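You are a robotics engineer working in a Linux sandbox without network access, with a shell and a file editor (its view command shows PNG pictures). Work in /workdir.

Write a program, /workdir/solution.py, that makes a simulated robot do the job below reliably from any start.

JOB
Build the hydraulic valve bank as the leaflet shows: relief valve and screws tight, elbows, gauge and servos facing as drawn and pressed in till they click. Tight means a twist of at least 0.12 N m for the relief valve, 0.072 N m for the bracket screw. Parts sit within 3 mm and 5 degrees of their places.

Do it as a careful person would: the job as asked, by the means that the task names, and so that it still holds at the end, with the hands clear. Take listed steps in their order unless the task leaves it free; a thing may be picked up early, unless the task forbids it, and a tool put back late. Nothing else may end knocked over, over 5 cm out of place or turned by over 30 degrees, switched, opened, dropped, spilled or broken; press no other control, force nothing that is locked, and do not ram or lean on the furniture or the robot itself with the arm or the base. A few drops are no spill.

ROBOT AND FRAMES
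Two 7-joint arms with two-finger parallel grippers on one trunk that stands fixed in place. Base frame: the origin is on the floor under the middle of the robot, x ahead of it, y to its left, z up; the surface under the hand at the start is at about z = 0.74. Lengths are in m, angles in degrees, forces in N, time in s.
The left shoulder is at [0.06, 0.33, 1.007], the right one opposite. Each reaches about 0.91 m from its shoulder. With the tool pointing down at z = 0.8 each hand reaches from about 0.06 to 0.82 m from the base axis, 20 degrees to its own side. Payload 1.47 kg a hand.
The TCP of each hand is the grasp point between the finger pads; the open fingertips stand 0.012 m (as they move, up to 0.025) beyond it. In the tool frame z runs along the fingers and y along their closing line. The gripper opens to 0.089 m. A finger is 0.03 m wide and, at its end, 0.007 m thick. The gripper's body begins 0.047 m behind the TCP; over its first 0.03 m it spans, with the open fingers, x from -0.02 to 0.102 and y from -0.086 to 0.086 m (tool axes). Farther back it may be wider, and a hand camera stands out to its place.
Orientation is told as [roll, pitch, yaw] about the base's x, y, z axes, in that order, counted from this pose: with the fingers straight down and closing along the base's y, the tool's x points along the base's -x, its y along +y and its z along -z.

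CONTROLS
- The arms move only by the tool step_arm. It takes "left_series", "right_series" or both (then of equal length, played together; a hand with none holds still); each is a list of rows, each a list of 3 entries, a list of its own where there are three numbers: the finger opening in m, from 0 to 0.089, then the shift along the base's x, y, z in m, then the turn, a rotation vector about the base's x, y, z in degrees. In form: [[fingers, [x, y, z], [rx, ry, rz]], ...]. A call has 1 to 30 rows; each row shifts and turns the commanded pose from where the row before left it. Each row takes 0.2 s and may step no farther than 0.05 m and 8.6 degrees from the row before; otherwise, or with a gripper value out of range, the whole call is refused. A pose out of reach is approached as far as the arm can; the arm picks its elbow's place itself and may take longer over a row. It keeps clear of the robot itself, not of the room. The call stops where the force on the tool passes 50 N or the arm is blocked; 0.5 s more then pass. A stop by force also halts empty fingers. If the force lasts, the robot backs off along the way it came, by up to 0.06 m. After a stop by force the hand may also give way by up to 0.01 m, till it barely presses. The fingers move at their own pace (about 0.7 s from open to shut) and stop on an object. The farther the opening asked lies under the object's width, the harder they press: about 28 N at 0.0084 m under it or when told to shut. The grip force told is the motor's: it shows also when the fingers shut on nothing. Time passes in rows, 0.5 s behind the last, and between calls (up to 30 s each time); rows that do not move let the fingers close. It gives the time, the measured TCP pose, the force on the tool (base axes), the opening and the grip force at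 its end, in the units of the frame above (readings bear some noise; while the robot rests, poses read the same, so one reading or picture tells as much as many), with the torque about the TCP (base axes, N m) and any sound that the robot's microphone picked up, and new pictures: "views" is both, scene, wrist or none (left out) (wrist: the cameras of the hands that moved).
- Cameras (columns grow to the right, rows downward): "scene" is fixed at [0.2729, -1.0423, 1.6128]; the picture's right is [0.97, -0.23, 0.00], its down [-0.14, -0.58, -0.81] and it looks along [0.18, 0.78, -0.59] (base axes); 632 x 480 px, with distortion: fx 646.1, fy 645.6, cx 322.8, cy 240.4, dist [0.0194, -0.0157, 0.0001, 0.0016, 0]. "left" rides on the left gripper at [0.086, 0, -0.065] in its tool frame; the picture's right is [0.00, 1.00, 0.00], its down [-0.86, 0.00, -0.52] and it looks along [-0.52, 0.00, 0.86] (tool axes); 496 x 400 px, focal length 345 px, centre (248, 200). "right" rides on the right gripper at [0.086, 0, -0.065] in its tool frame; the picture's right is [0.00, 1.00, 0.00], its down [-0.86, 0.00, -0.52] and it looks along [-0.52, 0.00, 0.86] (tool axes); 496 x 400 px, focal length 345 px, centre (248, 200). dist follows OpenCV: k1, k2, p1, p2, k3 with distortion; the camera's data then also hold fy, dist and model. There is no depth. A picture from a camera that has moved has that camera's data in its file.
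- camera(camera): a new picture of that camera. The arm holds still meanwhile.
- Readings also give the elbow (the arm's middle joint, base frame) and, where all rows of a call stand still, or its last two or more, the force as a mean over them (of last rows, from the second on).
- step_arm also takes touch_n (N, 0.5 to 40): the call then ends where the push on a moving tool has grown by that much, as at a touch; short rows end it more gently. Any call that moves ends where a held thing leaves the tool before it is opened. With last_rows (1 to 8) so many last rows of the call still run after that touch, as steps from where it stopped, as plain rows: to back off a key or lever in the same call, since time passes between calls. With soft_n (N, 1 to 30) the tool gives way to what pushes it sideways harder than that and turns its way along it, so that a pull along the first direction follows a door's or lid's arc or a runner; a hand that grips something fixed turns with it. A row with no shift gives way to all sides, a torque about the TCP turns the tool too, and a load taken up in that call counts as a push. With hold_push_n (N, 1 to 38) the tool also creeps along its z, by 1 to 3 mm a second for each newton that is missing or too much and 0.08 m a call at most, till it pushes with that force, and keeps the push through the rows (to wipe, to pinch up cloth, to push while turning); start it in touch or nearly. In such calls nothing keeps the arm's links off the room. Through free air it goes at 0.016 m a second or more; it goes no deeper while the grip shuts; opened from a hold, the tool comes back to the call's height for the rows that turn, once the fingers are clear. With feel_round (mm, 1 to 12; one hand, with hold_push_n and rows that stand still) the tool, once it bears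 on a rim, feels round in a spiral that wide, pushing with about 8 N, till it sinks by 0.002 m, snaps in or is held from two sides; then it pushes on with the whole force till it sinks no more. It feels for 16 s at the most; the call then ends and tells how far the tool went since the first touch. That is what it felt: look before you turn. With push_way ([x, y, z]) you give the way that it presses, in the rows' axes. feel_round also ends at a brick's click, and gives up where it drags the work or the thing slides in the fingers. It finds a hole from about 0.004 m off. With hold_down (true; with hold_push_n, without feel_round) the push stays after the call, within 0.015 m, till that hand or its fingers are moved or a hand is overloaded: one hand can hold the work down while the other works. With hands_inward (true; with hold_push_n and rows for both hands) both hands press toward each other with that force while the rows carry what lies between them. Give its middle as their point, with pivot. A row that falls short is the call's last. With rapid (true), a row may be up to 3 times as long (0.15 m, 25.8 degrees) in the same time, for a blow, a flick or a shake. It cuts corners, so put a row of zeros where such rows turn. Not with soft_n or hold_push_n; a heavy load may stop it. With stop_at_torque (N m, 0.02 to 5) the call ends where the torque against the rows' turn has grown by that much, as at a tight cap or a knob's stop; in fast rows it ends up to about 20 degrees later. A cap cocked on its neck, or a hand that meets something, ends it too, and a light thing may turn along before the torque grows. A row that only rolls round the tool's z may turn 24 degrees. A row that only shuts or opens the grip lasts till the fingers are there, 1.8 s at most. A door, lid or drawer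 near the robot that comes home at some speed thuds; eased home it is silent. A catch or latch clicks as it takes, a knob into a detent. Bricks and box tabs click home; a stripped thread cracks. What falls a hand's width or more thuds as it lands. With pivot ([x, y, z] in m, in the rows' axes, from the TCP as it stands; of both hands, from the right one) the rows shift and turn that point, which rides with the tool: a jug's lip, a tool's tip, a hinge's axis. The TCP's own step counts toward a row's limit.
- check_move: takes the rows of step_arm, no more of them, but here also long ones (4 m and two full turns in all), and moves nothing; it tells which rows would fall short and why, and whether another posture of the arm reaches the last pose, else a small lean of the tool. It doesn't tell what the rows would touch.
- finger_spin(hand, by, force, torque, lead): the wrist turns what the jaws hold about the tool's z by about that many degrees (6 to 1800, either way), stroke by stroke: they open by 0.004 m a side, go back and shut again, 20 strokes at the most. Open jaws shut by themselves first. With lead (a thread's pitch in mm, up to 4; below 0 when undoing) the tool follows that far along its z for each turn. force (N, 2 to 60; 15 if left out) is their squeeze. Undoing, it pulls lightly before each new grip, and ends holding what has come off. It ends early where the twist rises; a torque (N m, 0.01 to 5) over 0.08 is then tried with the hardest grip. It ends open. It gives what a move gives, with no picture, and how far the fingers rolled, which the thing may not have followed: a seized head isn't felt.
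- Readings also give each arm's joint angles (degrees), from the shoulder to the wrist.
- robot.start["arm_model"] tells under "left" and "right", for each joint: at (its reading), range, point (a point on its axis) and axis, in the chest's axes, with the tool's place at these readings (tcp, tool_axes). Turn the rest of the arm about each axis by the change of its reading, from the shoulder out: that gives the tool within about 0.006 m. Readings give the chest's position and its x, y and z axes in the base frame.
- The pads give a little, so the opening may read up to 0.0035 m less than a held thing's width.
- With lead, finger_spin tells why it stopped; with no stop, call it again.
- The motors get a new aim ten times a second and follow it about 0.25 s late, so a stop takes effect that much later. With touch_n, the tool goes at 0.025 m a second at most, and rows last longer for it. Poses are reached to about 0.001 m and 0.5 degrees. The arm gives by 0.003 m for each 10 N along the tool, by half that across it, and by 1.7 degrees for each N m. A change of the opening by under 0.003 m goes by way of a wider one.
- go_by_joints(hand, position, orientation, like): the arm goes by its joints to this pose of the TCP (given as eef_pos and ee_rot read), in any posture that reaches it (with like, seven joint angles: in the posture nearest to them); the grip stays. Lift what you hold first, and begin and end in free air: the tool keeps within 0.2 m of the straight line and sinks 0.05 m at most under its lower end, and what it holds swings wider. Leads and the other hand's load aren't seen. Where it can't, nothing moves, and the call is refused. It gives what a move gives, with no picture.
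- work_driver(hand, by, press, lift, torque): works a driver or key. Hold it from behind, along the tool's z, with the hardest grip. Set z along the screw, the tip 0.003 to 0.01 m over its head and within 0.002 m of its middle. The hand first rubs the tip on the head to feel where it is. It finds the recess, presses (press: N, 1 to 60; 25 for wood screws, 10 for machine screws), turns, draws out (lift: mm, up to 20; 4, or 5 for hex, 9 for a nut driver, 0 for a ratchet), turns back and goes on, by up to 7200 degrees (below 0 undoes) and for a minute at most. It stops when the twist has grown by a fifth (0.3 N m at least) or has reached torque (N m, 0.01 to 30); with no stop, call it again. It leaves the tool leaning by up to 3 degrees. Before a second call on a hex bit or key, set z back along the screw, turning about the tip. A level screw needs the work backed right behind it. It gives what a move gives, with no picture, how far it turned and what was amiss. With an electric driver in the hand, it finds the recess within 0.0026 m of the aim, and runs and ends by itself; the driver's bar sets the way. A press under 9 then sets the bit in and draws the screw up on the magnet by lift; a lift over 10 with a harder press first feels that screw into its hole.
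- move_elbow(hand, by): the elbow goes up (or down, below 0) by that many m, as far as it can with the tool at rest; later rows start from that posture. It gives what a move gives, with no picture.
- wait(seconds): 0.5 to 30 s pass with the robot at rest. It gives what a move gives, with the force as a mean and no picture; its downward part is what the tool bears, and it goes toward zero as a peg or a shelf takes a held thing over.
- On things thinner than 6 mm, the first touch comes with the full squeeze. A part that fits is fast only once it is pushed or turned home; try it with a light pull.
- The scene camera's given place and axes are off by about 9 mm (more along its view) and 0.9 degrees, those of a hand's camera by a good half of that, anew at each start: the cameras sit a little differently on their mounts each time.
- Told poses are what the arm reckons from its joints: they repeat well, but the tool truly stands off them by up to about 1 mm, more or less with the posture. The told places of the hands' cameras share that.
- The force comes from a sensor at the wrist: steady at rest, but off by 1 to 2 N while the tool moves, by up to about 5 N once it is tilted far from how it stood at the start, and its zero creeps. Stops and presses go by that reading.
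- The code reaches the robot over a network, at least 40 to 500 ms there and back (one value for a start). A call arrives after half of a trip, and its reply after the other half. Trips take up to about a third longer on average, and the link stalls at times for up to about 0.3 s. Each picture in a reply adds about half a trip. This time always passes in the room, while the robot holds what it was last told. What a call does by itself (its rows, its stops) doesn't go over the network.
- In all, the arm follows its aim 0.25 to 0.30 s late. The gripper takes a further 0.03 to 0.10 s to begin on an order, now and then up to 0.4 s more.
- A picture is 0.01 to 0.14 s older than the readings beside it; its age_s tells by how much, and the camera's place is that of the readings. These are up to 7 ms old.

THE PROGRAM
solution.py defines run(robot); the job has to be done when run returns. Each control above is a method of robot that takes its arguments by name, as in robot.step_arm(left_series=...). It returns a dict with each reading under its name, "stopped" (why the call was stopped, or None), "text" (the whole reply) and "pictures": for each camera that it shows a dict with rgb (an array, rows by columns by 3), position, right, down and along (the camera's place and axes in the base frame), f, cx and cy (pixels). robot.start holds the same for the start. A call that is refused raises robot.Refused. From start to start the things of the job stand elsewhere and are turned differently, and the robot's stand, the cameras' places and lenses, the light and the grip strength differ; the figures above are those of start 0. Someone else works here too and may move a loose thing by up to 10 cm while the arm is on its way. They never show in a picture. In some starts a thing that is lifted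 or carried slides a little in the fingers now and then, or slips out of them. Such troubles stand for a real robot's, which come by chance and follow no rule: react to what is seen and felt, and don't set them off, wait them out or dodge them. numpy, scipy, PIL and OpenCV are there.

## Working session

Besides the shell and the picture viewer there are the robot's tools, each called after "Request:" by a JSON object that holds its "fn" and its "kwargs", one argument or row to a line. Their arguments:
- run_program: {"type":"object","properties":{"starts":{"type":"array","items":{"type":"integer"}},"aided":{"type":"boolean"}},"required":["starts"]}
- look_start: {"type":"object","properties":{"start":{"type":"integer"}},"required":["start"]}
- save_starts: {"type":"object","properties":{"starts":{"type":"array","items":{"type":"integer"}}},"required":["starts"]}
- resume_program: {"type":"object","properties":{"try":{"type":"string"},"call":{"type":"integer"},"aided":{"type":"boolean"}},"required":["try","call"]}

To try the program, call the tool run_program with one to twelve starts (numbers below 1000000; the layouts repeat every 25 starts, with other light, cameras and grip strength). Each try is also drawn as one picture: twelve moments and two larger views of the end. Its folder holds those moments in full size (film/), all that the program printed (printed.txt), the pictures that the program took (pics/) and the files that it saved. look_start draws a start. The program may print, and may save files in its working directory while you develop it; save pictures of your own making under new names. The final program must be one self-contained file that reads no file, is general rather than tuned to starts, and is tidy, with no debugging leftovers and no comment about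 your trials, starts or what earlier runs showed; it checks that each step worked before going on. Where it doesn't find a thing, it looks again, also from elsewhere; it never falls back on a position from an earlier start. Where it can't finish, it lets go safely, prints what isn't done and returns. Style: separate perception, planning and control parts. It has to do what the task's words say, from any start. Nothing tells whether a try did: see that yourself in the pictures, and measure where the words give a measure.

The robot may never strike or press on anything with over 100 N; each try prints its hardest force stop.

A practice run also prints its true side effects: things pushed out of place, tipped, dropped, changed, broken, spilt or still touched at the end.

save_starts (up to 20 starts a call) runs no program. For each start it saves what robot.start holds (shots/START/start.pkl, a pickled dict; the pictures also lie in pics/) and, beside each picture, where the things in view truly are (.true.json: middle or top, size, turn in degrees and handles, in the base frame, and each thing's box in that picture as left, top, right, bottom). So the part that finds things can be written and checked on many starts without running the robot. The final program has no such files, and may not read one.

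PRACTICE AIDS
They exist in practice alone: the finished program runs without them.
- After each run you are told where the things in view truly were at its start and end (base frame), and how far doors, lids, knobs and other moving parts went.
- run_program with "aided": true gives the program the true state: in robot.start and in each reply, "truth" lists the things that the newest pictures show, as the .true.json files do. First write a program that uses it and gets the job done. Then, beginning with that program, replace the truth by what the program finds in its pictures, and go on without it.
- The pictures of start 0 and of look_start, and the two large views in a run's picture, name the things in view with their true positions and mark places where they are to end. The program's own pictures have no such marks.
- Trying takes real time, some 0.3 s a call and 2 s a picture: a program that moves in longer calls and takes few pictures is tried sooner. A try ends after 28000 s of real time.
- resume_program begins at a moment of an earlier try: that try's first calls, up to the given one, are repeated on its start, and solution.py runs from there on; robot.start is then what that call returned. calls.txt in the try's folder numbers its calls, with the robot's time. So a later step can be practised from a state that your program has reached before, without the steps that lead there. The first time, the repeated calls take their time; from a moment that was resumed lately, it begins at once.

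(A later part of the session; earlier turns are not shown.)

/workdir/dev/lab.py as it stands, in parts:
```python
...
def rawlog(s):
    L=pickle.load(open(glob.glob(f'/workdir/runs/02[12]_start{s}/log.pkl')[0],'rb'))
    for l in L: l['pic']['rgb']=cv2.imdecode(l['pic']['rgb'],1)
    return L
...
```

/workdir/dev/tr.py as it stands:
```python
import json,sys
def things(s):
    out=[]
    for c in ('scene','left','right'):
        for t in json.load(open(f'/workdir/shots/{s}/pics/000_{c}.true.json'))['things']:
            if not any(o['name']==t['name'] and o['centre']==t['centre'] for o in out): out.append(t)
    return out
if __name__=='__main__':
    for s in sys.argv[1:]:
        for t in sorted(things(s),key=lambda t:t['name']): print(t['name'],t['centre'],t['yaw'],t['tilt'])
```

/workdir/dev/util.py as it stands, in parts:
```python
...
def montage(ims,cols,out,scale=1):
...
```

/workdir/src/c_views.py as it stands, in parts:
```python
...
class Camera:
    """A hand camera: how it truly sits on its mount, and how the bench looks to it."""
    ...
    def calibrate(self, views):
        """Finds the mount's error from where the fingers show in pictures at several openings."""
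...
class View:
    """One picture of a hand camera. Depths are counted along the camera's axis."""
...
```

```bash
cd /workdir; cat src/a_geometry.py src/chain.py src/b_models.py
```

```text
"""Builds the hydraulic valve bank as its leaflet shows.

The file has five parts: geometry, models of the things, perception, planning and control.
Poses are 4 x 4 matrices in the base frame, in metres; shapes are written in millimetres.
"""
import copy
import itertools
from dataclasses import dataclass, field

import cv2
import numpy as np
from scipy.optimize import least_squares
from scipy.spatial.transform import Rotation

# ======================================================================================
# Geometry
# ======================================================================================

MM = 0.001
TABLE = 0.74
X, Y, Z = np.eye(3)
TOOL_DOWN = np.diag([-1.0, 1.0, -1.0])


def turn(axis, degrees):
    """Rotation matrices about an axis; `degrees` may be an array."""
    k = np.cross(np.eye(3), axis)
    a = np.radians(degrees)[..., None, None]
    return np.eye(3) + np.sin(a) * k + (1 - np.cos(a)) * (k @ k)


def pose(rotation=np.eye(3), position=(0, 0, 0)):
    """Poses from rotations and positions, broadcast against each other."""
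    rotation, position = np.asarray(rotation), np.asarray(position)
    out = np.zeros(np.broadcast_shapes(rotation.shape[:-2], position.shape[:-1]) + (4, 4))
    out[..., :3, :3], out[..., :3, 3], out[..., 3, 3] = rotation, position, 1
    return out


def shifted(poses, by):
    return pose(position=by) @ poses


def inverse(poses):
    back = np.swapaxes(poses[..., :3, :3], -1, -2)
    return pose(back, -(back @ poses[..., :3, 3:])[..., 0])


def apply(poses, points):
    """Points (n x 3, or one) carried by one pose or by several."""
    moved = np.asarray(points) @ np.swapaxes(poses[..., :3, :3], -1, -2)
    return moved + (poses[..., None, :3, 3] if np.ndim(points) > 1 else poses[..., :3, 3])


def norm(vectors):
    return np.linalg.norm(vectors, axis=-1)


def unit(vectors):
    return vectors / np.maximum(norm(vectors), 1e-12)[..., None]


def rotvec(rotation):
    return Rotation.from_matrix(rotation).as_rotvec()


def angle_between(a, b):
    return np.degrees(np.arccos(np.clip((unit(a) * unit(b)).sum(-1), -1, 1)))


def heading(vector):
    return np.degrees(np.arctan2(vector[..., 1], vector[..., 0]))


def wrap(degrees):
    return (degrees + 180) % 360 - 180


def upright(rotation):
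    """The nearest rotation whose z axis points straight up."""
    return Rotation.align_vectors([Z], [rotation[:, 2]])[0].as_matrix() @ rotation

class Chain:
    """Kinematics of one arm. Joint angles are in degrees, one posture to a row."""

    STIFFNESS = np.array([0, 0, 1.0, 0, 0.25, 0, 0])
    MARGIN = 8.0

    def __init__(self, start, side):
        model = start["arm_model"][side]
        chest = pose(np.transpose(start["chest axes"]), start["chest position"])
        self.at = np.array(model["at"])
        self.low, self.high = np.transpose(model["range"])
        self.points = apply(chest, model["point"])
        self.axes = np.array(model["axis"]) @ chest[:3, :3].T
        self.tool = chest @ pose(np.transpose(model["tool_axes"]), model["tcp"])
        self.shoulder = self.points[1]

    def forward(self, joints):
        """The tool's poses, and a point on each joint and its axis."""
        link = np.tile(np.eye(4), (len(joints), 1, 1))
        points, axes = [], []
        for i, (point, axis) in enumerate(zip(self.points, self.axes)):
            points.append(apply(link, point))
            axes.append(link[:, :3, :3] @ axis)
            rotation = turn(axis, joints[:, i] - self.at[i])
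            link = link @ pose(rotation, point - rotation @ point)
        return link @ self.tool, np.stack(points, 1), np.stack(axes, 1)

    def strain(self, joints):
        """How far postures are from an easy one: elbow up, wrist straight, no joint near its end."""
        room = np.minimum(joints - self.low, self.high - joints)
        return (self.STIFFNESS * np.radians(joints) ** 2).sum(-1) + (np.clip(1 - room / 35, 0, 1) ** 2).sum(-1)

    def follow(self, goals, joints, rounds=30):
        """Postures near `joints` that reach the goals, and which of them do."""
        joints = np.array(joints, float)
        for i in range(rounds + 1):
            tool, points, axes = self.forward(joints)
            twist = rotvec(goals[..., :3, :3] @ np.swapaxes(tool[:, :3, :3], 1, 2))
            error = np.hstack([goals[..., :3, 3] - tool[:, :3, 3], 0.2 * twist])
            if i == rounds:
                return joints, norm(error) < 0.001
            motion = np.concatenate([np.cross(axes, tool[:, None, :3, 3] - points), 0.2 * axes], 2)
            jacobian = np.swapaxes(motion, 1, 2)
            inverse_jacobian = motion @ np.linalg.inv(jacobian @ motion + 1e-4 * np.eye(6))
            crowding = np.clip(1 - (joints - self.low) / 35, 0, 1) - np.clip(1 - (self.high - joints) / 35, 0, 1)
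            ease = (crowding - self.STIFFNESS * np.radians(joints)) * 0.3 * (i < rounds - 6)
            step = ease + (inverse_jacobian @ (error[..., None] - jacobian @ ease[..., None]))[..., 0]
            step *= np.minimum(1, 0.5 / np.maximum(abs(step).max(1, keepdims=True), 1e-9))
            joints = np.clip(joints + np.degrees(step), self.low + self.MARGIN, self.high - self.MARGIN)

    def postures(self, goal):
        """Postures that reach a pose, the easiest first."""
        bearing = heading(apply(goal, -0.25 * Z) - self.shoulder)
        seeds = [[bearing, 20, 0, 90, wrist, 60, roll] for wrist in (-50, 0, 50) for roll in (-120, 0, 120)]
        joints, reached = self.follow(goal, seeds)
        joints = joints[reached & (abs(joints[:, 2]) < 80) & (abs(joints[:, 4]) < 135)]
        return joints[np.argsort(self.strain(joints))]
# ======================================================================================
# Models of the things
# ======================================================================================

COLOURS = ("table", "wood", "brass", "orange", "red", "blue", "purple", "green", "dark", "steel", "white", "mirror")
BENCH, WOOD, BRASS, ORANGE, RED, BLUE, PURPLE, GREEN, DARK, STEEL, WHITE, MIRROR = range(len(COLOURS))
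NOTHING = -1


class Solid:
    """A convex outline (counter-clockwise) drawn out along the z of `axes`."""

    def __init__(self, outline, heights, colour, axes=np.eye(3)):
        n = len(outline)
        here, after = np.arange(n), np.roll(np.arange(n), -1)
        corners = np.array([[x, y, z] for z in heights for x, y in outline]) * MM
        normals = np.vstack([unit(np.cross(corners[after] - corners[here], Z)), -Z, Z])
        self.offsets = (normals * corners[np.r_[here, 0, n]]).sum(1)
        self.corners, self.normals, self.colour = corners @ axes.T, normals @ axes.T, colour
        self.ends = self.corners[np.c_[np.r_[here, here + n, after], np.r_[after, after + n, after + n]]]
        self.sides = self.normals[np.c_[np.r_[here, here, here], np.r_[here * 0 + n, here * 0 + n + 1, after]]]


def box(xs, ys, zs, colour, axes=np.eye(3)):
    (x0, x1), (y0, y1) = sorted(xs), sorted(ys)
    return Solid([(x0, y0), (x1, y0), (x1, y1), (x0, y1)], zs, colour, axes)


def rod(radius, zs, colour, at=(0, 0), axes=np.eye(3)):
    angles = np.radians(np.arange(0, 360, 22.5))
    return Solid(np.c_[np.cos(angles), np.sin(angles)] * radius * 1.013 + at, zs, colour, axes)


class Shape:
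    """A body made of solids, each of one colour."""

    def __init__(self, solids):
        self.solids = solids
        most = max(len(s.offsets) for s in solids)
        self.normals = np.array([np.resize(s.normals, (most, 3)) for s in solids], np.float32)
        self.offsets = np.array([np.resize(s.offsets, most) for s in solids], np.float32)
        self.colours = np.array([s.colour for s in solids])
        self.corners = np.vstack([s.corners for s in solids])
        self.ends = np.vstack([s.ends for s in solids])
        self.sides = np.vstack([s.sides for s in solids])
        self.middle = (self.corners.min(0) + self.corners.max(0)) / 2
        self.radius = norm(self.corners - self.middle).max()

    def cast(self, origin, rays):
        """How far along each ray the body is met, and in which colour."""
        gaps = (self.offsets - self.normals @ origin).T.astype(np.float32)[..., None]
        slopes = np.swapaxes(self.normals, 0, 1) @ rays.T.astype(np.float32) + np.float32(1e-12)
        with np.errstate(divide="ignore", invalid="ignore"):
            steps = gaps / slopes
        enter = np.where(slopes < 0, steps, 0).max(0)
        enter[enter >= np.where(slopes < 0, np.inf, steps).min(0)] = np.inf
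        depth = enter.min(0)
        return depth, np.where(np.isfinite(depth), self.colours[enter.argmin(0)], NOTHING)

    def edge_points(self, spacing, chosen=slice(None)):
        """Points spread along the edges, and the edges' directions there."""
        start, run = self.ends[chosen, 0], self.ends[chosen, 1] - self.ends[chosen, 0]
        counts = np.maximum(1, np.round(norm(run) / spacing)).astype(int)
        edge = np.repeat(np.arange(len(counts)), counts)
        part = (np.arange(len(edge)) - (np.cumsum(counts) - counts)[edge] + 0.5) / counts[edge]
        return start[edge] + part[:, None] * run[edge], unit(run)[edge]

    def outline(self, eye, spacing):
        """Points on the edges that bound a solid as seen from `eye`."""
        facing = (self.sides * (eye - self.ends[:, :1])).sum(2) > 0
        return self.edge_points(spacing, facing[:, 0] != facing[:, 1])


ALONG_Y = turn(X, -90)
BLOCK_TOP = 21.3 * MM
POSTS = ((-67, 50), (67, 50))
BORES = ((-36, 38), (0, 38), (36, 38))

BLOCK = Shape([
    box((-80, 80), (-14, 60), (-21.3, -0.3), MIRROR), box((-80, 80), (-14, 60), (-0.3, 0), STEEL),
    rod(11, (0, 0.05), RED, (-61, 0)), rod(6.5, (0, 0.1), STEEL, (-61, 0)),
    rod(11, (0, 0.05), BLUE, (61, 0)), rod(6.5, (0, 0.1), STEEL, (61, 0)),
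    *[rod(5.2, (0, 32.5), MIRROR, at) for at in POSTS],
    *[rod(5.5, (0, 0.1), MIRROR, at) for at in BORES],
    rod(4.5, (0, 0.1), MIRROR, (21, 0)), rod(3.6, (0, 0.1), MIRROR, (-21, 0))])

SPOOL = Shape([rod(4.9, (-16, 0), BRASS), rod(7.5, (0, 10.5), BRASS), rod(3, (10.5, 16.5), BRASS)])
COUPLING = Shape([rod(7.4, (0, 17), ORANGE), rod(3.3, (-0.05, 17.05), MIRROR)])
RELIEF = Shape([rod(4, (-8, 0), BRASS), rod(6, (0, 7), BRASS), rod(11.6, (7, 20), DARK)])
GAUGE = Shape([rod(3, (-9, 0), BRASS), rod(5.3, (0, 5), BRASS), rod(14, (5, 19), MIRROR), rod(12.6, (19, 19.1), WHITE)])
SCREW = Shape([rod(2.4, (-12, 0), STEEL), rod(4.5, (0, 4), STEEL)])
SERVO = Shape([
    box((-7.25, 7.25), (-14.75, 14.75), (-8, 21.5), DARK), box((-7.25, 7.25), (-21, 21), (0, 2.5), DARK),
    box((-7.4, 7.4), (-14.9, 14.9), (7.5, 15.5), PURPLE),
    rod(2.8, (-14, -8), BRASS, (0, -7.2)), rod(4, (21.5, 21.7), WHITE, (0, -7.2))])
PLATE = Shape([
    box((-44, 44), (-24, -15.5), (0, 4), GREEN), box((-44, 44), (15.5, 24), (0, 4), GREEN),
    box((-28, -8), (-24, 24), (0, 4), GREEN), box((8, 28), (-24, 24), (0, 4), GREEN),
    Solid([(44, -24), (52, -24), (78, -8), (78, 24), (44, 24)], (0, 4), GREEN),
    Solid([(-44, 24), (-78, 24), (-78, -8), (-52, -24), (-44, -24)], (0, 4), GREEN)])


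def elbow_shape(colour):
    return Shape([rod(3, (-10, 0), BRASS), box((-6, 6), (-6, 6), (0, 9), BRASS), box((-6, 6), (-6, 6), (9, 18), colour),
                  rod(4.5, (-12, -6), BRASS, (0, -12.5), ALONG_Y), rod(5.5, (-15, -12), colour, (0, -12.5), ALONG_Y)])


CAMERA_PLACE = np.array([0.086, 0, -0.065])
CAMERA_PITCH = 31.13
CAMERA_AXES = turn(Y, -CAMERA_PITCH) @ turn(Z, 90)
FINGER_HALF_WIDTH = 15.7


def finger_reach(gap):
    """How far the fingertips stand beyond the TCP at this opening."""
    return np.sqrt(0.055 ** 2 - (gap / 2 - 0.009) ** 2) - 0.0305


def finger_solids(gap):
    g, tip, width = gap / 2 / MM, finger_reach(gap) / MM, (-FINGER_HALF_WIDTH, FINGER_HALF_WIDTH)
    solids = []
    for s in (-1, 1):
        link = [(s * y, z) for y, z in ((g + 2, tip - 42), (8, -47), (8, -70), (g + 44, -70), (g + 44, -48), (g + 17, tip - 36))]
        solids += [box(width, (s * g, s * (g + 7)), (tip - 12, tip), DARK),
                   box(width, (s * g, s * (g + 13)), (tip - 42, tip - 11), DARK),
                   box((-18, 18), (s * (g + 2), s * (g + 19)), (tip - 54, tip - 28), DARK),
                   Solid(cv2.convexHull(np.float32(link))[:, 0], (-18, 18), DARK, np.array([Y, Z, X]).T)]
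    return solids


HAND_BODY = [
    Solid([(-21, -47), (-26, -80), (-39, -110), (-39, -160), (39, -160), (39, -110), (27, -47)], (-55, 55), WHITE, turn(X, 90)),
    box((-59, -30), (-25, 25), (-127, -83), DARK),
    Solid([(30, -115), (30, -135), (104, -112), (116, -88), (82, -62), (68, -80)], (-18, 18), DARK, turn(X, 90)),
    rod(41, (-300, -160), WHITE)]
```

```bash
cd /workdir; cat src/c_views.py dev/lab.py; cat dev/base.py
```

```text
# ======================================================================================
# Perception
# ======================================================================================

# Each material's log(red/green), log(green/blue) and log(brightness) against the bench's: mean, spread, share.
PALETTE = (
    (BENCH, (0.00, 0.00, 0.0), (0.03, 0.05, 0.15), 10),
    (BENCH, (0.02, 0.03, -0.4), (0.04, 0.07, 0.25), 3),
    (WOOD, (0.26, 0.02, -0.7), (0.08, 0.10, 0.40), 2),
    (BRASS, (0.18, 0.70, -0.4), (0.10, 0.35, 0.50), 1),
    (ORANGE, (0.58, 0.55, -0.6), (0.12, 0.25, 0.40), 1),
    (RED, (0.90, -0.25, -1.0), (0.20, 0.15, 0.40), 1),
    (BLUE, (-0.60, -0.85, -0.7), (0.18, 0.18, 0.40), 1),
    (PURPLE, (0.35, -0.90, -1.2), (0.18, 0.22, 0.35), 1),
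    (GREEN, (-0.85, 0.20, -0.6), (0.22, 0.15, 0.40), 1),
    (DARK, (-0.10, -0.27, -1.2), (0.06, 0.10, 0.30), 2),
    (STEEL, (-0.13, -0.27, 0.0), (0.05, 0.07, 0.35), 2),
    (WHITE, (-0.11, -0.22, 0.3), (0.05, 0.07, 0.15), 1))
SUREST = 3.0


def sample(image, pixels):
    """Values of an image between its pixels."""
    flat = pixels.reshape(len(pixels), -1, 2).astype(np.float32)
    values = cv2.remap(image, flat, None, cv2.INTER_LINEAR, borderMode=cv2.BORDER_REPLICATE)
    return values.reshape(pixels.shape[:-1] + image.shape[2:])


def lookup(image, pixels, *more):
    """Values of an image at the nearest pixels; the border stands for all beyond it."""
    u = np.clip(np.rint(pixels[..., 0]), 0, image.shape[1] - 1).astype(int)
    v = np.clip(np.rint(pixels[..., 1]), 0, image.shape[0] - 1).astype(int)
    return image[(v, u) + more]


def log_colour(rgb, scale=1.0):
    logs = np.log(rgb / scale + 0.06)
    return np.stack([logs[..., 0] - logs[..., 1], logs[..., 1] - logs[..., 2], logs[..., 1]], -1)


class Camera:
    """A hand camera: how it truly sits on its mount, and how the bench looks to it."""

    def __init__(self):
        self.mount = np.zeros(6)
        self.bench = np.float32([160, 136, 100])

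    @staticmethod
    def finger_edges(gap):
        """Points on the sharp edges of both fingers, and the edges' directions, in the tool frame."""
        edges = (((-14.7, 0, -25), (-14.7, 0, -4), 10), ((-11, 0, 0), (11, 0, 0), 10),
                 ((15.7, 3, -0.75), (15.7, 6, -0.75), 5), ((15.7, 7, -2), (15.7, 7, -9), 6))
        points = np.vstack([np.linspace(a, b, n) for a, b, n in edges]) * MM + [0, gap / 2, finger_reach(gap)]
        ways = np.vstack([np.tile(unit(np.subtract(b, a)), (n, 1)) for a, b, n in edges])
        return np.vstack([points, points * [1, -1, 1]]), np.vstack([ways, ways * [-1, 1, -1]])

    def calibrate(self, views):
        """Finds the mount's error from where the fingers show in pictures at several openings."""
        def project(view, points, mount):
            local = (points - CAMERA_PLACE - mount[:3]) @ CAMERA_AXES @ Rotation.from_rotvec(mount[3:]).as_matrix()
            return local[..., :2] / local[..., 2:] * view.focal + view.centre

        def edges(view, mount):
            points, ways = self.finger_edges(view.gap)
            pixels = project(view, points, mount)
            return points, pixels, unit(project(view, points + 1e-4 * ways, mount) - pixels)[:, ::-1] * [1, -1]

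        def measure(view, reach):
            points, pixels, out = edges(view, self.mount)
            grey, steps, out = view.rgb.mean(2), np.arange(-reach, reach + 0.1, 0.25), out[:, None]
            line = pixels[:, None] + steps[:, None] * out
            rise = sample(grey, line + 0.75 * out) - sample(grey, line - 0.75 * out)
            rise *= sample(grey, line - 2.5 * out) < 0.6 * sample(grey, line + 2.5 * out)
            weight = np.clip(rise - 0.6 * rise.max(1, keepdims=True), 1e-9, None)
            found = pixels + out[:, 0] * (weight @ steps / weight.sum(1))[:, None]
            return view, points, found, out[:, 0] * (rise.max(1, keepdims=True) > 6)

        def misses(mount):
            return np.concatenate([((project(view, points, mount) - found) * out).sum(1)
                                   for view, points, found, out in measured] + [mount[3:] * 120])

        shifts = np.array(list(itertools.product(np.arange(-15, 16) * MM, repeat=3)))
        contrast = 0
        for view in views:
            grey = np.log(cv2.GaussianBlur(view.rgb.mean(2), (0, 0), 1.5) + 10)
            points, _, out = edges(view, np.zeros(6))
            pixels = project(view, points - shifts[:, None], np.zeros(6))
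            contrast += np.clip(sample(grey, pixels + 3 * out) - sample(grey, pixels - 3 * out), -0.5, 0.5).sum(1)
        self.mount = np.r_[shifts[contrast.argmax()], 0, 0, 0]
        for reach in (5, 3, 2.5):
            measured = [measure(view, reach) for view in views]
            self.mount = least_squares(misses, self.mount, x_scale=MM, loss="soft_l1", f_scale=0.4).x


class View:
    """One picture of a hand camera. Depths are counted along the camera's axis."""

    def __init__(self, camera, picture, tool, gap):
        self.camera, self.tool, self.gap = camera, tool, gap
        self.rgb = np.asarray(picture["rgb"], np.float32)
        self.told_axes = np.transpose([picture["right"], picture["down"], picture["along"]])
        self.focal, self.centre = picture["f"], np.array([picture["cx"], picture["cy"]]) - 0.5
        self.size = np.array(self.rgb.shape[1::-1])

    def develop(self):
        """Places the view by the camera's calibration and weighs each pixel's colour."""
        self.eye = apply(self.tool, CAMERA_PLACE + self.camera.mount[:3])
        self.axes = self.told_axes @ Rotation.from_rotvec(self.camera.mount[3:]).as_matrix()
        self.free = np.pad(np.full(self.size[::-1] - 4, np.inf, np.float32), 2)
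        self.free = self.behind(Shape(finger_solids(self.gap)), self.tool).free
        self.odds = self.colour_odds()
        return self

    def colour_odds(self):
        """Log odds of each material at each pixel, reckoned against the bench nearby."""
        def spread(image):
            small = cv2.resize(image, None, fx=0.125, fy=0.125, interpolation=cv2.INTER_AREA)
            return cv2.resize(cv2.GaussianBlur(small, (0, 0), 4), tuple(self.size))

        rgb = cv2.GaussianBlur(self.rgb, (0, 0), 0.6)
        colour = log_colour(rgb, self.camera.bench)
        like_bench = np.exp(-(colour[..., 0] / 0.06) ** 2 - (colour[..., 1] / 0.1) ** 2) * np.isinf(self.free)
        level = rgb[..., 1] / self.camera.bench[1]
        usual = ((like_bench * level).sum() + 500) / (like_bench.sum() + 500)
        light = (spread(like_bench * level) + 0.03 * usual) / (spread(like_bench) + 0.03)
        self.colour = colour = log_colour(rgb, self.camera.bench * light[..., None].astype(np.float32))
        weights = np.full((len(COLOURS),) + level.shape, 1e-6, np.float32)
        for material, mean, width, share in PALETTE:
            distance = (((colour - np.float32(mean)) / np.float32(width)) ** 2).sum(-1)
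            weights[material] += share / np.prod(width) * (1 + distance / 8) ** -5.5
        rest = weights.sum(0) - weights + 0.02
        rest[STEEL] -= weights[WHITE]
        rest[WHITE] -= weights[STEEL]
        odds = np.clip(np.log(weights / np.maximum(rest, 0.02)), -SUREST, SUREST)
        odds[MIRROR] = 0
        return np.ascontiguousarray(np.moveaxis(odds, 0, -1), np.float16)

    def project(self, points):
        local = (points - self.eye) @ self.axes
        depth = np.maximum(local[..., 2], 1e-3)
        return local[..., :2] / depth[..., None] * self.focal + self.centre, depth

    def rays(self, pixels):
        return (pixels - self.centre) / self.focal @ self.axes[:, :2].T + self.axes[:, 2]

    def on_plane(self, pixels, height):
        rays = self.rays(pixels)
        return self.eye + rays * ((height - self.eye[2]) / np.minimum(rays[..., 2], -1e-3))[..., None]

    def sees(self, points):
        pixels, depth = self.project(points)
        return depth < lookup(self.free, pixels)

    def cast(self, shape, where, pixels):
        rays = self.rays(pixels.reshape(-1, 2)) @ where[:3, :3]
        depth, colour = shape.cast(apply(inverse(where), self.eye), rays)
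        return depth.reshape(pixels.shape[:-1]), colour.reshape(pixels.shape[:-1])

    def frame(self, shape, where):
        """The corners of the pixel box round a body."""
        pixels = self.project(apply(where, shape.corners))[0]
        return np.clip([pixels.min(0) - 2, pixels.max(0) + 3], 0, self.size).astype(int)

    def behind(self, shape, where):
        """This view with all that a body hides left out."""
        view = copy.copy(self)
        (left, top), (right, bottom) = self.frame(shape, where)
        if right > left and bottom > top:
            depth = self.cast(shape, where, np.mgrid[left:right:2, top:bottom:2].T + 0.5)[0]
            depth = cv2.erode(depth.repeat(2, 0).repeat(2, 1), np.ones((3, 3)))[:bottom - top, :right - left]
            view.free = self.free.copy()
            view.free[top:bottom, left:right] = np.minimum(self.free[top:bottom, left:right], depth)
        return view

    def match(self, shape, where, shifts=np.zeros((1, 3)), grain=20):
        """For each shift of a body, the summed odds of its colours and the area in sight, in square mm."""
        middle = apply(where, shape.middle)
        centre, distance = self.project(middle)
        pixels = self.project(apply(where, shape.corners))[0]
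        (left, top), (right, bottom) = pixels.min(0), pixels.max(0)
        step = np.sqrt((right - left) * (bottom - top)) / grain
        pixels = np.mgrid[left + step / 2:right:step, top + step / 2:bottom:step].reshape(2, -1).T
        depth, colour = self.cast(shape, where, pixels)
        telling = (colour != NOTHING) & (colour != MIRROR)
        moved, farther = self.project(middle + shifts)
        pixels = pixels[telling] + (moved - centre)[:, None]
        seen = depth[telling] + (farther - distance)[:, None] < lookup(self.free, pixels)
        area = (step * distance / self.focal / MM) ** 2
        return (lookup(self.odds, pixels, colour[telling]) * seen).sum(1, np.float32) * area, seen.sum(1) * area

    def edge_offsets(self, shape, where, reach):
        """Points on a body's outlines, their normals in the picture, and how far off the picture has them.

        With a reach (pixels) the materials' odds tell; without, the nearest step in colour does.
        """
        distance = self.project(apply(where, shape.middle))[1]
        spacing = max(2.5 * distance / self.focal, shape.radius / 14)
        points, ways = shape.outline(apply(inverse(where), self.eye), spacing)
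        points, ways = apply(where, points), ways @ where[:3, :3].T
        pixels, depth = self.project(points)
        normals = unit(self.project(points + 1e-4 * ways)[0] - pixels)[:, ::-1] * [1, -1]
        beside = pixels[:, None] + np.array([[-0.5], [0.5]]) * normals[:, None]
        nearest, colours = self.cast(shape, where, beside)
        keep = (colours[:, 0] != colours[:, 1]) & (nearest.min(1) > depth - 2 * MM)
        keep &= lookup(self.free, pixels[:, None] + np.array([[-2], [2]]) * normals[:, None]).min(1) > depth - 2 * MM
        points, pixels, normals, depth = points[keep], pixels[keep], normals[keep], depth[keep]
        if not len(points):
            return points, normals, depth, depth

        def line(steps):
            return pixels[:, None] + steps[:, None] * normals[:, None]

        if reach:
            stride = max(1, reach / 4)
            steps = np.arange(-4, 5)
            colours = self.cast(shape, where, line(np.arange(-8.5, 9) * stride))[1]
            colours[colours == NOTHING] = MIRROR
            spots = line(np.arange(-4.5, 5) * stride)
            seen = lookup(self.free, spots) > depth[:, None] - 2 * MM
            score = np.transpose([(lookup(self.odds, spots, colours[:, 4 - k:14 - k]) * seen).sum(1, np.float32) for k in steps])
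            chance = np.exp((score - score.max(1, keepdims=True)) / 2)
            chance /= chance.sum(1, keepdims=True)
            offset = chance @ steps
            doubt = chance @ steps ** 2 - offset ** 2
            return points, normals, offset * stride, np.clip(1 / (doubt + 0.5) - 0.14, 0, None) / stride ** 2
        steps = np.arange(-2.5, 2.6, 0.5)
        profile = sample(self.rgb, line(np.arange(-3, 3.1, 0.5)))
        slopes = profile[:, 2:] - profile[:, :-2]
        slope = (slopes * unit(slopes[:, 3:-3].sum(1))[:, None]).sum(2)
        peak = (slope * np.exp(-(steps / 3) ** 2)).max(1)
        chance = np.clip(slope * np.exp(-(steps / 4) ** 2) - 0.55 * peak[:, None], 1e-9, None)
        return points, normals, chance @ steps / chance.sum(1), 3 * peak ** 2 / (peak ** 2 + 200)


def refine(shape, where, views, play, axes=np.eye(3), reaches=(6, 4, 4, 0, 0, 0)):
    """Draws a body's outlines onto the pictures.

    `play` tells how far it may be off along the columns of `axes` (mm) and about them (degrees).
    """
    stiffness = 1 / np.r_[np.multiply(play[:3], MM), np.radians(play[3:])] ** 2
    total = np.zeros(6)
    for reach in reaches:
        pivot = apply(where, shape.middle)
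        rows, offsets, weights = [], [], []
        for view in views:
            points, normals, offset, weight = view.edge_offsets(shape, where, reach)
            pixels, depth = view.project(points)
            slant = -((pixels - view.centre) * normals).sum(1)
            pull = np.c_[normals * view.focal, slant] @ view.axes.T / depth[:, None]
            rows.append(np.c_[pull @ axes, np.cross(points - pivot, pull) @ axes])
            offsets.append(offset)
            weights.append(weight * 0.25)
        rows, offsets, weights = np.vstack(rows), np.concatenate(offsets), np.concatenate(weights)
        step, trust = np.zeros(6), 1
        for _ in range(4):
            weighted = rows.T * weights * trust
            step = np.linalg.solve(weighted @ rows + np.diag(stiffness), weighted @ offsets - stiffness * total)
            trust = 1 / (1 + ((rows @ step - offsets) / (reach / 3 or 0.6)) ** 2)
        total += step
        rotation = Rotation.from_rotvec(axes @ step[3:]).as_matrix()
        where = pose(rotation, pivot + axes @ step[:3] - rotation @ pivot) @ where
    return where


def judge(shape, where, views):
    """How much of the pictures a body explains, and how well its colours agree (-1 to 1)."""
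    score, area = np.sum([view.match(shape, where, grain=32) for view in views], 0)[:, 0]
    return score / len(views), score / (SUREST * area + 1e-6)


def search(shape, poses, views, shifts, keep):
    """The poses, each at its best shift, that explain the pictures best."""
    scores = np.array([sum(view.match(shape, where, shifts)[0] for view in views) for where in poses])
    return [shifted(poses[i], shifts[scores[i].argmax()]) for i in np.argsort(-scores.max(1))[:keep]]

import pickle,glob,time,sys,json,os
sys.path.insert(0,'/workdir/dev')
from util import montage
from tr import things as true_things
for f in sorted(glob.glob('/workdir/src/[a-z]_*.py')): exec(compile(open(f).read(),f,'exec'))
np.set_printoptions(precision=2,suppress=True,linewidth=170)
STARTS=[0,4,8,11,12,13,14,15,16,17,19,20,23,24]
def rawlog(s):
    L=pickle.load(open(glob.glob(f'/workdir/runs/02[12]_start{s}/log.pkl')[0],'rb'))
    for l in L: l['pic']['rgb']=cv2.imdecode(l['pic']['rgb'],1)
    return L
def load7():
    L=pickle.load(open('/workdir/runs/007_start7/log.pkl','rb')); cams={h:Camera() for h in ('left','right')}
    V=[View(cams[l['hand']],l['pic'],pose(l['R'],l['p']),l['gap']) for l in L]
    cams['left'].calibrate(V[:4]); cams['right'].calibrate(V[33:37])
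    return cams,V
def draw(view,items,zoom=1,crop=None,img=None):
    im=(view.rgb if img is None else img).astype(np.uint8)
    o=np.zeros(2)
    if crop is not None:
        c,r=crop; u=view.project(np.asarray(c))[0]; o=np.round(u-r); im=cv2.warpAffine(im,np.float32([[1,0,-o[0]],[0,1,-o[1]]]),(2*r,2*r))
    im=cv2.resize(im,None,fx=zoom,fy=zoom,interpolation=cv2.INTER_CUBIC)
    for sh,w in items:
        p=view.edge_offsets(sh,w,0)[0]
        for u in (view.project(p)[0]-o+0.5)*zoom-0.5: cv2.circle(im,tuple(np.round(u*8).astype(int).tolist()),6,(0,255,255),-1,cv2.LINE_AA,3)
    return im
PAL=np.array([(200,180,130),(120,60,20),(255,220,0),(255,120,0),(255,0,0),(0,60,255),(170,0,220),(0,170,0),(20,20,20),(0,220,220),(255,255,255),(128,128,128)],np.uint8)
def classes(v):
    im=PAL[v.odds.argmax(-1)]; im[np.isfinite(v.free)]//=3; return im
import numpy as np, cv2, math, pickle, time
from scipy.spatial.transform import Rotation as Rot
np.set_printoptions(precision=4, suppress=True, linewidth=150)
R0 = np.diag([-1., 1., -1.])
def ori(rpy): return Rot.from_euler('xyz', rpy, degrees=True).as_matrix() @ R0
def rpy(R): return Rot.from_matrix(R @ R0).as_euler('xyz', degrees=True)
def rz(a): return Rot.from_euler('z', a, degrees=True).as_matrix()
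def ry(a): return Rot.from_euler('y', a, degrees=True).as_matrix()
def rx(a): return Rot.from_euler('x', a, degrees=True).as_matrix()
def wrap(a): return (a+180)%360-180
CAM = np.array([0.086,0,-0.065]); ALONG=np.array([-0.517,0,0.856])
class Arm:
    def __init__(s, robot, name):
        s.robot, s.name = robot, name
        s.take(robot.start); s.grip = s.gap
    def take(s, r):
        n = s.name
        s.r = r
        s.p = np.array(r[n+'_eef_pos']); s.R = ori(r[n+'_ee_rot']); s.gap = r[n+'_finger_gap']; s.f = np.array(r[n+'_force'])
        s.q = np.array(r[n+'_joint angles']); s.t=np.array(r[n+'_wrist_torque'])
        return r
    def show(s, tag=''):
        extra=[l for l in s.r['text'].split('\n') if not l.startswith(('left','right','chest','time_s','truth'))]
        print(f"{tag}: t{s.r['time_s']} p{s.p} r{s.r[s.name+'_ee_rot']} f{s.f} tq{s.t} gap{s.gap} g{s.r[s.name+'_gripper_force']}", ' | '.join(extra))
    def step(s, rows, **kw):
        return s.take(s.robot.step_arm(**{s.name+'_series': rows}, **kw))
    def by(s, d=(0,0,0), rv=(0,0,0), grip=None, lin=0.04, ang=8, n=None, **kw):
        if grip is not None: s.grip = grip
        d=np.array(d,float); rv=np.array(rv,float)
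        n = n or max(1, int(np.ceil(max(np.linalg.norm(d)/lin, np.linalg.norm(rv)/ang))))
        row = [min(s.grip,0.089), (d/n).tolist(), (rv/n).tolist()]
        while n > 0:
            r = s.step([row]*min(n,30), **kw); n -= 30
            if r['stopped']: break
        return r
    def go(s, p, R=None, **kw):
        d = np.array(p) - s.p
        rv = np.zeros(3) if R is None else Rot.from_matrix(R @ s.R.T).as_rotvec(degrees=True)
        r = s.by(d, rv, **kw)
        if r['stopped'] or np.linalg.norm(s.p-p)>0.004: s.show('SHORT of %s'%np.array(p))
        return r
    def jgo(s, p, R, like=None):
        kw={} if like is None else {'like':[float(x) for x in like]}
        try:
            return s.take(s.robot.go_by_joints(hand=s.name, position=[float(x) for x in p], orientation=rpy(R).tolist(), **kw))
        except s.robot.Refused as e:
            print('REFUSED', e); return None
    def fingers(s, g): return s.by(grip=g)
    def pic(s): return s.robot.camera(camera=s.name)['pictures'][s.name]
    def aim(s, target, yaw, pitch, dist):
        R = ori([0,pitch,yaw])
        return np.array(target) - R@ALONG*dist - R@CAM, R
def truth(robot, name):
    return [t for t in robot.start['truth'] if t['name']==name]
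def tip(g): return -0.0299+np.sqrt(0.055**2-(g/2-0.009)**2)
class Blk:
    def __init__(s,c,yaw):
        s.yaw=yaw; s.R=rz(yaw); s.o=np.array([c[0],c[1],0.762])-s.R@[0,0.0285,0]
    def at(s,x,y,z=0): return s.o+s.R@np.array([x,y,z])/1000
def pick(a,xy,ztip,w,yaw,op=None,grip=0.0,up=0.86):
    op=op or w+0.016
    R=ori([0,0,yaw]); z=ztip+tip(w)
    a.go([xy[0],xy[1],up],R,grip=op)
    a.go([xy[0],xy[1],z+0.02],R); a.go([xy[0],xy[1],z],R,lin=0.01); a.show('down')
    a.fingers(grip); a.show('shut')
    a.by([0,0,up-z]); a.show('up')
def put(a,p,ztcp,yaw,clear,push=8,feel=4,up=0.86):
    R=ori([0,0,yaw])
    a.go([p[0],p[1],up],R); a.go([p[0],p[1],ztcp+clear+0.003],R); a.go([p[0],p[1],ztcp+clear+0.003],R); a.show('over')
    a.by([0,0,-clear-0.005],lin=0.002,touch_n=3); a.show('touch %.1f'%((a.p[2]-ztcp)*1000))
    if feel and a.p[2]-ztcp>0.002:
        a.by(n=2,hold_push_n=push,feel_round=feel); a.show('felt %.1f'%((a.p[2]-ztcp)*1000))
def tru(robot,cam,*names):
    r=robot.camera(camera=cam)
    T=[t for t in r['truth'] if any(n in t['name'] for n in names) and (t['name']=='valve block' or t['centre'][2]>0.76 or len(names)==1)]
    print('   ', '; '.join(f"{t['name']} {t['centre']} y{t['yaw']} t{t['tilt']}" for t in T))
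    return T
def probe(a,p,ztcp,clear,offs,R=None,dirn=(1,0),tn=3):
    out=[]
    for o in offs:
        q=np.array([p[0]+o*dirn[0]/1000,p[1]+o*dirn[1]/1000,ztcp+clear+0.003])
        a.go([a.p[0],a.p[1],q[2]]); a.go(q,R)
        e=(a.p-p)[:2]*1000
        a.by([0,0,-clear-0.005],lin=0.002,touch_n=tn)
        out.append(f"({e[0]:.1f},{e[1]:.1f})->{(a.p[2]-ztcp)*1000:.1f}[{a.f[0]:.0f},{a.f[1]:.0f},{a.f[2]:.0f}]")
    print(' '.join(out))
def blk(robot,cam,*names):
    T=tru(robot,cam,'block',*names); t=[t for t in T if t['name']=='valve block'][0]
    return Blk(t['centre'],t['yaw'])
def brief(a,tag,zt,P):
    extra=[l[:90] for l in a.r['text'].split('\n') if not l.startswith(('left','right','chest','time_s','truth','stopped in row'))]
    e=(a.p-[P[0],P[1],zt])*1000
    print(f"{tag} t{a.r['time_s']} e({e[0]:.1f},{e[1]:.1f},{e[2]:.1f}) f{np.round(a.f,1)} tz{a.t[2]} g{a.gap}",'|'.join(extra))
def pick(a,xy,ztip,w,yaw,op=None,grip=0.0,up=0.87):
    op=op or w+0.016
    R=ori([0,0,yaw]); z=ztip+tip(w)
    a.go([xy[0],xy[1],up],R,grip=op)
    a.go([xy[0],xy[1],z+0.02],R); a.go([xy[0],xy[1],z],R,lin=0.01)
    a.fingers(grip)
    a.by([0,0,up-z])
    if abs(a.gap-w)>0.002: a.show('BAD PICK')
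def put(a,P,zt,yaw,clear,push=8,feel=4,up=0.87,enter=0.003):
    R=ori([0,0,yaw])
    a.go([P[0],P[1],up],R); a.go([P[0],P[1],zt+clear+0.003],R)
    a.by([0,0,-clear-0.005],lin=0.002,touch_n=3); brief(a,'touch',zt,P)
    if a.p[2]-zt>clear-enter:
        a.by(n=2,hold_push_n=push,feel_round=feel); brief(a,'felt',zt,P)
def leave(a,g,up=0.87):
    a.fingers(g); a.by([0,0,up-a.p[2]])
```

View /workdir/start0/pics/000_scene.png

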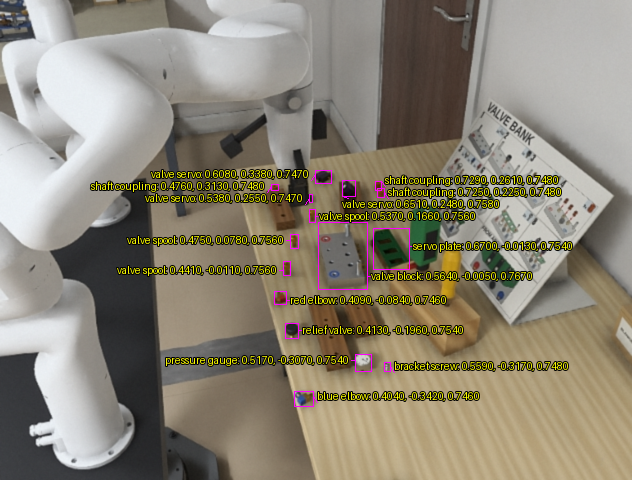

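```bash
cd /workdir; cat dev/tr.py dev/util.py; python dev/tr.py 0; cat solution.py; ls shots/0 tmp | head -100
```

```text
import json,sys
def things(s):
    out=[]
    for c in ('scene','left','right'):
        for t in json.load(open(f'/workdir/shots/{s}/pics/000_{c}.true.json'))['things']:
            if not any(o['name']==t['name'] and o['centre']==t['centre'] for o in out): out.append(t)
    return out
if __name__=='__main__':
    for s in sys.argv[1:]:
        for t in sorted(things(s),key=lambda t:t['name']): print(t['name'],t['centre'],t['yaw'],t['tilt'])
import json, cv2, numpy as np, glob
def load(f):
    c=json.load(open(f[:-4]+'.json')); c={k:(np.array(v) if isinstance(v,list) else v) for k,v in c.items()}
    c['rgb']=cv2.imread(f)[:,:,::-1].copy(); return c
def ray(c,u,v):
    d=c['along']+c['right']*(u-c['cx'])/c['f']+c['down']*(v-c['cy'])/c['f']; return d/np.linalg.norm(d)
def onz(c,u,v,z):
    d=ray(c,u,v); return c['position']+d*(z-c['position'][2])/d[2]
def proj(c,p):
    q=np.asarray(p)-c['position']; z=q@c['along']
    return np.stack([c['cx']+c['f']*(q@c['right'])/z, c['cy']+c['f']*(q@c['down'])/z],-1)
def tri(obs):
    A=np.zeros((3,3));b=np.zeros(3)
    for c,u,v in obs:
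        d=ray(c,u,v);M=np.eye(3)-np.outer(d,d);A+=M;b+=M@c['position']
    return np.linalg.solve(A,b)
def montage(ims,cols,out,scale=1):
    ims=[cv2.resize(np.ascontiguousarray(i),None,fx=scale,fy=scale,interpolation=cv2.INTER_CUBIC) if scale!=1 else i for i in ims]
    h=max(i.shape[0] for i in ims); w=max(i.shape[1] for i in ims)
    rows=(len(ims)+cols-1)//cols
    M=np.zeros((rows*h,cols*w,3),np.uint8)
    for k,i in enumerate(ims):
        if i.ndim==2: i=np.dstack([i]*3)
        M[k//cols*h:k//cols*h+i.shape[0],k%cols*w:k%cols*w+i.shape[1]]=i
    cv2.imwrite(out,M[:,:,::-1])
def rectify(c,o,ex,ey,xr,yr,s,grid=10,lab=True):
    """picture of the plane o + x ex + y ey (mm), s px per mm; y runs down"""
    xs=np.arange(xr[0],xr[1],1/s); ys=np.arange(yr[0],yr[1],1/s)
    X,Y=np.meshgrid(xs,ys)
    P=np.asarray(o)+(X[...,None]*np.asarray(ex)+Y[...,None]*np.asarray(ey))/1000
    uv=proj(c,P).astype(np.float32)-0.5
    im=cv2.remap(c['rgb'],uv[...,0],uv[...,1],cv2.INTER_CUBIC)
    if grid:
        ov=im.copy()
        for x in range(int(np.ceil(xr[0]/grid)*grid),int(xr[1]),grid):
            u=int(round((x-xr[0])*s)); cv2.line(ov,(u,0),(u,im.shape[0]),(0,255,255),1)
            if lab: cv2.putText(im,str(x),(u+1,10),0,0.35,(255,0,0),1);cv2.putText(ov,str(x),(u+1,10),0,0.35,(255,0,0),1)
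        for y in range(int(np.ceil(yr[0]/grid)*grid),int(yr[1]),grid):
            v=int(round((y-yr[0])*s)); cv2.line(ov,(0,v),(im.shape[1],v),(0,255,255),1)
            if lab: cv2.putText(im,str(y),(1,v-1),0,0.35,(255,0,0),1);cv2.putText(ov,str(y),(1,v-1),0,0.35,(255,0,0),1)
        im=cv2.addWeighted(im,0.7,ov,0.3,0)
    return im
blue elbow [0.404, -0.342, 0.746] -90.0 90
bracket screw [0.559, -0.317, 0.748] -111.0 0
pressure gauge [0.517, -0.307, 0.754] 82.0 0
red elbow [0.409, -0.084, 0.746] 10.0 90
relief valve [0.413, -0.196, 0.754] -171.0 0
servo plate [0.67, -0.013, 0.754] -88.0 0
shaft coupling [0.725, 0.225, 0.748] -162.0 0
shaft coupling [0.476, 0.313, 0.748] 82.0 0
shaft coupling [0.729, 0.261, 0.748] -128.0 0
valve block [0.564, -0.005, 0.767] -96.0 0
valve servo [0.538, 0.255, 0.747] 45.0 90
valve servo [0.608, 0.338, 0.747] -63.0 90
valve servo [0.651, 0.248, 0.758] -14.0 48
valve spool [0.537, 0.166, 0.756] 146.0 0
valve spool [0.475, 0.078, 0.756] 41.0 0
valve spool [0.441, -0.011, 0.756] -161.0 0
"""Builds the hydraulic valve bank as its leaflet shows.

The file has five parts: geometry, models of the things, perception, planning and control.
Poses are 4 x 4 matrices in the base frame, in metres; shapes are written in millimetres.
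"""
import itertools
from dataclasses import dataclass, field

import cv2
import numpy as np
from scipy.optimize import least_squares
from scipy.spatial.transform import Rotation

# ======================================================================================
# Geometry
# ======================================================================================

MM = 0.001
TABLE = 0.74
X, Y, Z = np.eye(3)
TOOL_DOWN = np.diag([-1.0, 1.0, -1.0])


def turn(axis, degrees):
    """Rotation matrices about an axis; `degrees` may be an array."""
    k = np.cross(np.eye(3), axis)
    a = np.radians(degrees)[..., None, None]
    return np.eye(3) + np.sin(a) * k + (1 - np.cos(a)) * (k @ k)


def pose(rotation=np.eye(3), position=(0, 0, 0)):
    """Poses from rotations and positions, broadcast against each other."""
    rotation, position = np.asarray(rotation), np.asarray(position)
    out = np.zeros(np.broadcast_shapes(rotation.shape[:-2], position.shape[:-1]) + (4, 4))
    out[..., :3, :3], out[..., :3, 3], out[..., 3, 3] = rotation, position, 1
    return out


def shifted(poses, by):
    return pose(position=by) @ poses


def inverse(poses):
    back = np.swapaxes(poses[..., :3, :3], -1, -2)
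    return pose(back, -(back @ poses[..., :3, 3:])[..., 0])


def apply(poses, points):
    """Points (n x 3, or one) carried by one pose or by several."""
    moved = np.asarray(points) @ np.swapaxes(poses[..., :3, :3], -1, -2)
    return moved + (poses[..., None, :3, 3] if np.ndim(points) > 1 else poses[..., :3, 3])


def norm(vectors):
    return np.linalg.norm(vectors, axis=-1)


def unit(vectors):
    return vectors / np.maximum(norm(vectors), 1e-12)[..., None]


def rotvec(rotation):
    return Rotation.from_matrix(rotation).as_rotvec()


def angle_between(a, b):
    return np.degrees(np.arccos(np.clip((unit(a) * unit(b)).sum(-1), -1, 1)))


def heading(vector):
    return np.degrees(np.arctan2(vector[..., 1], vector[..., 0]))


def wrap(degrees):
    return (degrees + 180) % 360 - 180


def upright(rotation):
    """The nearest rotation whose z axis points straight up."""
    return Rotation.align_vectors([Z], [rotation[:, 2]])[0].as_matrix() @ rotation

class Chain:
    """Kinematics of one arm. Joint angles are in degrees, one posture to a row."""

    STIFFNESS = np.array([0, 0, 1.0, 0, 0.25, 0, 0])
    MARGIN = 8.0

    def __init__(self, start, side):
        model = start["arm_model"][side]
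        chest = pose(np.transpose(start["chest axes"]), start["chest position"])
        self.at = np.array(model["at"])
        self.low, self.high = np.transpose(model["range"])
        self.points = apply(chest, model["point"])
        self.axes = np.array(model["axis"]) @ chest[:3, :3].T
        self.tool = chest @ pose(np.transpose(model["tool_axes"]), model["tcp"])
        self.shoulder = self.points[1]

    def forward(self, joints):
        """The tool's poses, and a point on each joint and its axis."""
        link = np.tile(np.eye(4), (len(joints), 1, 1))
        points, axes = [], []
        for i, (point, axis) in enumerate(zip(self.points, self.axes)):
            points.append(apply(link, point))
            axes.append(link[:, :3, :3] @ axis)
            rotation = turn(axis, joints[:, i] - self.at[i])
            link = link @ pose(rotation, point - rotation @ point)
        return link @ self.tool, np.stack(points, 1), np.stack(axes, 1)

    def strain(self, joints):
        """How far postures are from an easy one: elbow up, wrist straight, no joint near its end."""
        room = np.minimum(joints - self.low, self.high - joints)
        return (self.STIFFNESS * np.radians(joints) ** 2).sum(-1) + (np.clip(1 - room / 35, 0, 1) ** 2).sum(-1)

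    def follow(self, goals, joints, rounds=30):
        """Postures near `joints` that reach the goals, and which of them do."""
        joints = np.array(joints, float)
        for i in range(rounds + 1):
            tool, points, axes = self.forward(joints)
            twist = rotvec(goals[..., :3, :3] @ np.swapaxes(tool[:, :3, :3], 1, 2))
            error = np.hstack([goals[..., :3, 3] - tool[:, :3, 3], 0.2 * twist])
            if i == rounds:
                return joints, norm(error) < 0.001
            motion = np.concatenate([np.cross(axes, tool[:, None, :3, 3] - points), 0.2 * axes], 2)
            jacobian = np.swapaxes(motion, 1, 2)
            inverse_jacobian = motion @ np.linalg.inv(jacobian @ motion + 1e-4 * np.eye(6))
            crowding = np.clip(1 - (joints - self.low) / 35, 0, 1) - np.clip(1 - (self.high - joints) / 35, 0, 1)
            ease = (crowding - self.STIFFNESS * np.radians(joints)) * 0.3 * (i < rounds - 6)
            step = ease + (inverse_jacobian @ (error[..., None] - jacobian @ ease[..., None]))[..., 0]
            step *= np.minimum(1, 0.5 / np.maximum(abs(step).max(1, keepdims=True), 1e-9))
            joints = np.clip(joints + np.degrees(step), self.low + self.MARGIN, self.high - self.MARGIN)

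    def postures(self, goal):
        """Postures that reach a pose, the easiest first."""
        bearing = heading(apply(goal, -0.25 * Z) - self.shoulder)
        seeds = [[bearing, 20, 0, 90, wrist, 60, roll] for wrist in (-50, 0, 50) for roll in (-120, 0, 120)]
        joints, reached = self.follow(goal, seeds)
        joints = joints[reached & (abs(joints[:, 2]) < 80) & (abs(joints[:, 4]) < 135)]
        return joints[np.argsort(self.strain(joints))]
import pickle
np.set_printoptions(precision=1,suppress=True,linewidth=150)
def run(robot):
    log=[]; last=[0]; out=open('log.txt','w')
    def tcp(r,s): return pose(Rotation.from_euler('xyz',r[s+'_ee_rot'],degrees=True).as_matrix()@TOOL_DOWN,r[s+'_eef_pos'])
    def pic(s,tag):
        r=robot.camera(camera=s); c=dict(r['pictures'][s]); c['rgb']=cv2.imencode('.png',c['rgb'])[1]
        w=last[0]; log.append(dict(tag=tag,hand=s,tcp=tcp(w,s),gap=w[s+'_finger_gap'],pic=c,truth=r.get('truth')))
    def go(s,T):
        q=C[s].postures(T)
        if not len(q): print('no ik',s,T[:3,3]*1000,file=out); return False
        try: r=robot.go_by_joints(hand=s,position=T[:3,3].tolist(),orientation=Rotation.from_matrix(T[:3,:3]@TOOL_DOWN).as_euler('xyz',degrees=True).tolist(),like=q[0].tolist())
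        except robot.Refused as e: print('refused',s,T[:3,3]*1000,e,file=out); return False
        last[0]=r; print(s,r['time_s'],T[:3,3]*1000,(tcp(r,s)-T)[:3,3]*1000,q[0],np.array(r[s+'_joint angles'])-q[0],r['stopped'],file=out); return True
    def nadir(s,x,y,h=1.12):
        R=turn(Z,heading(np.array([x,y,0])-C[s].shoulder)+180)@turn(Y,31.13)@TOOL_DOWN
        return pose(R,np.array([x,y,h])-R@[0.086,0,-0.065])
    C={s:Chain(robot.start,s) for s in ('left','right')}
    park={s:nadir(s,0.40,0.62*g,1.15) for s,g in (('left',1),('right',-1))}
    for s in C: go(s,park[s])
    F=[]
    for s,g in (('left',1),('right',-1)):
        for k,(x,y) in enumerate([(0.48,0.35),(0.48,0.08),(0.70,0.08),(0.70,0.35),(0.70,0.62),(0.2,0.66)]):
            if go(s,nadir(s,x,y*g)): pic(s,'survey')
            if k==0:
                for gap in (0.05,0.02,0.0,0.089):
                    r=robot.step_arm(**{s+'_series':[[gap,[0,0,0],[0,0,0]]]})
                    last[0]=r
                    if gap==0: F.append(robot.wait(seconds=0.5)[s+'_gripper_force'])
                    elif gap<0.08: pic(s,'fing')
        go(s,park[s]); pic(s,'survey')
    print('grip',F)
    out.close(); pickle.dump(log,open('log.pkl','wb'))
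shots/0:
pics
start.pkl

tmp:
a.png
b.png
fcal.pkl
m0.png
m1.png
m2.png
m3.png
m4.png
s0.png
s1.png
t.py
```

```bash
cd /workdir; python - <<'E'
import re
s=open('src/c_views.py').read()
s=s.replace("depth = cv2.erode(depth.repeat(2, 0).repeat(2, 1), np.ones((3, 3)))[:bottom - top, :right - left]",
"depth = cv2.erode(np.minimum(depth, FAR).repeat(2, 0).repeat(2, 1), np.ones((3, 3)))[:bottom - top, :right - left]")
s=s.replace("np.pad(np.full(self.size[::-1] - 4, np.inf, np.float32), 2)","np.pad(np.full(self.size[::-1] - 4, FAR, np.float32), 2)")
s=s.replace("* np.isinf(self.free)","* (self.free == FAR)")
s=s.replace("SUREST = 3.0\n","SUREST = 3.0\nFAR = 9.0\n")
open('src/c_views.py','w').write(s)
s=open('dev/lab.py').read()
s=s.replace("im[np.isfinite(v.free)]//=3","im[v.free<FAR]//=3")
s+='''
def survey(s):
    """calibrated cameras and (undeveloped) survey views, plus truth"""
    L=rawlog(s); cams={h:Camera() for h in ('left','right')}; V={h:[] for h in cams}; T=[]
    for h in cams:
        ls=[l for l in L if l['hand']==h]
        vs=[View(cams[h],l['pic'],l['tcp'],l['gap']) for l in ls]
        cams[h].calibrate(vs[:3])
        V[h]=[v for v,l in zip(vs,ls) if l['tag']=='survey']
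    for l in L:
        for t in l['truth'] or []:
            if not any(o['name']==t['name'] and np.allclose(o['centre'],t['centre'],atol=0.003) for o in T): T.append(t)
    return cams,V,T
'''
open('dev/lab.py','w').write(s)
E
cat > tmp/t.py <<'E'
exec(open('dev/lab.py').read())
cams,V,T=survey(0)
print(T[0]); print(len(T))
montage([v.rgb.astype(np.uint8) for h in V for v in V[h][:4]],4,'tmp/a.png',0.8)
E
python tmp/t.py
```

```text
{'name': 'valve block', 'centre': [0.564, -0.005, 0.767], 'size': [0.16, 0.085, 0.054], 'yaw': -96.0, 'tilt': 0, 'foot_top_z': [0.74, 0.794]}
16
```

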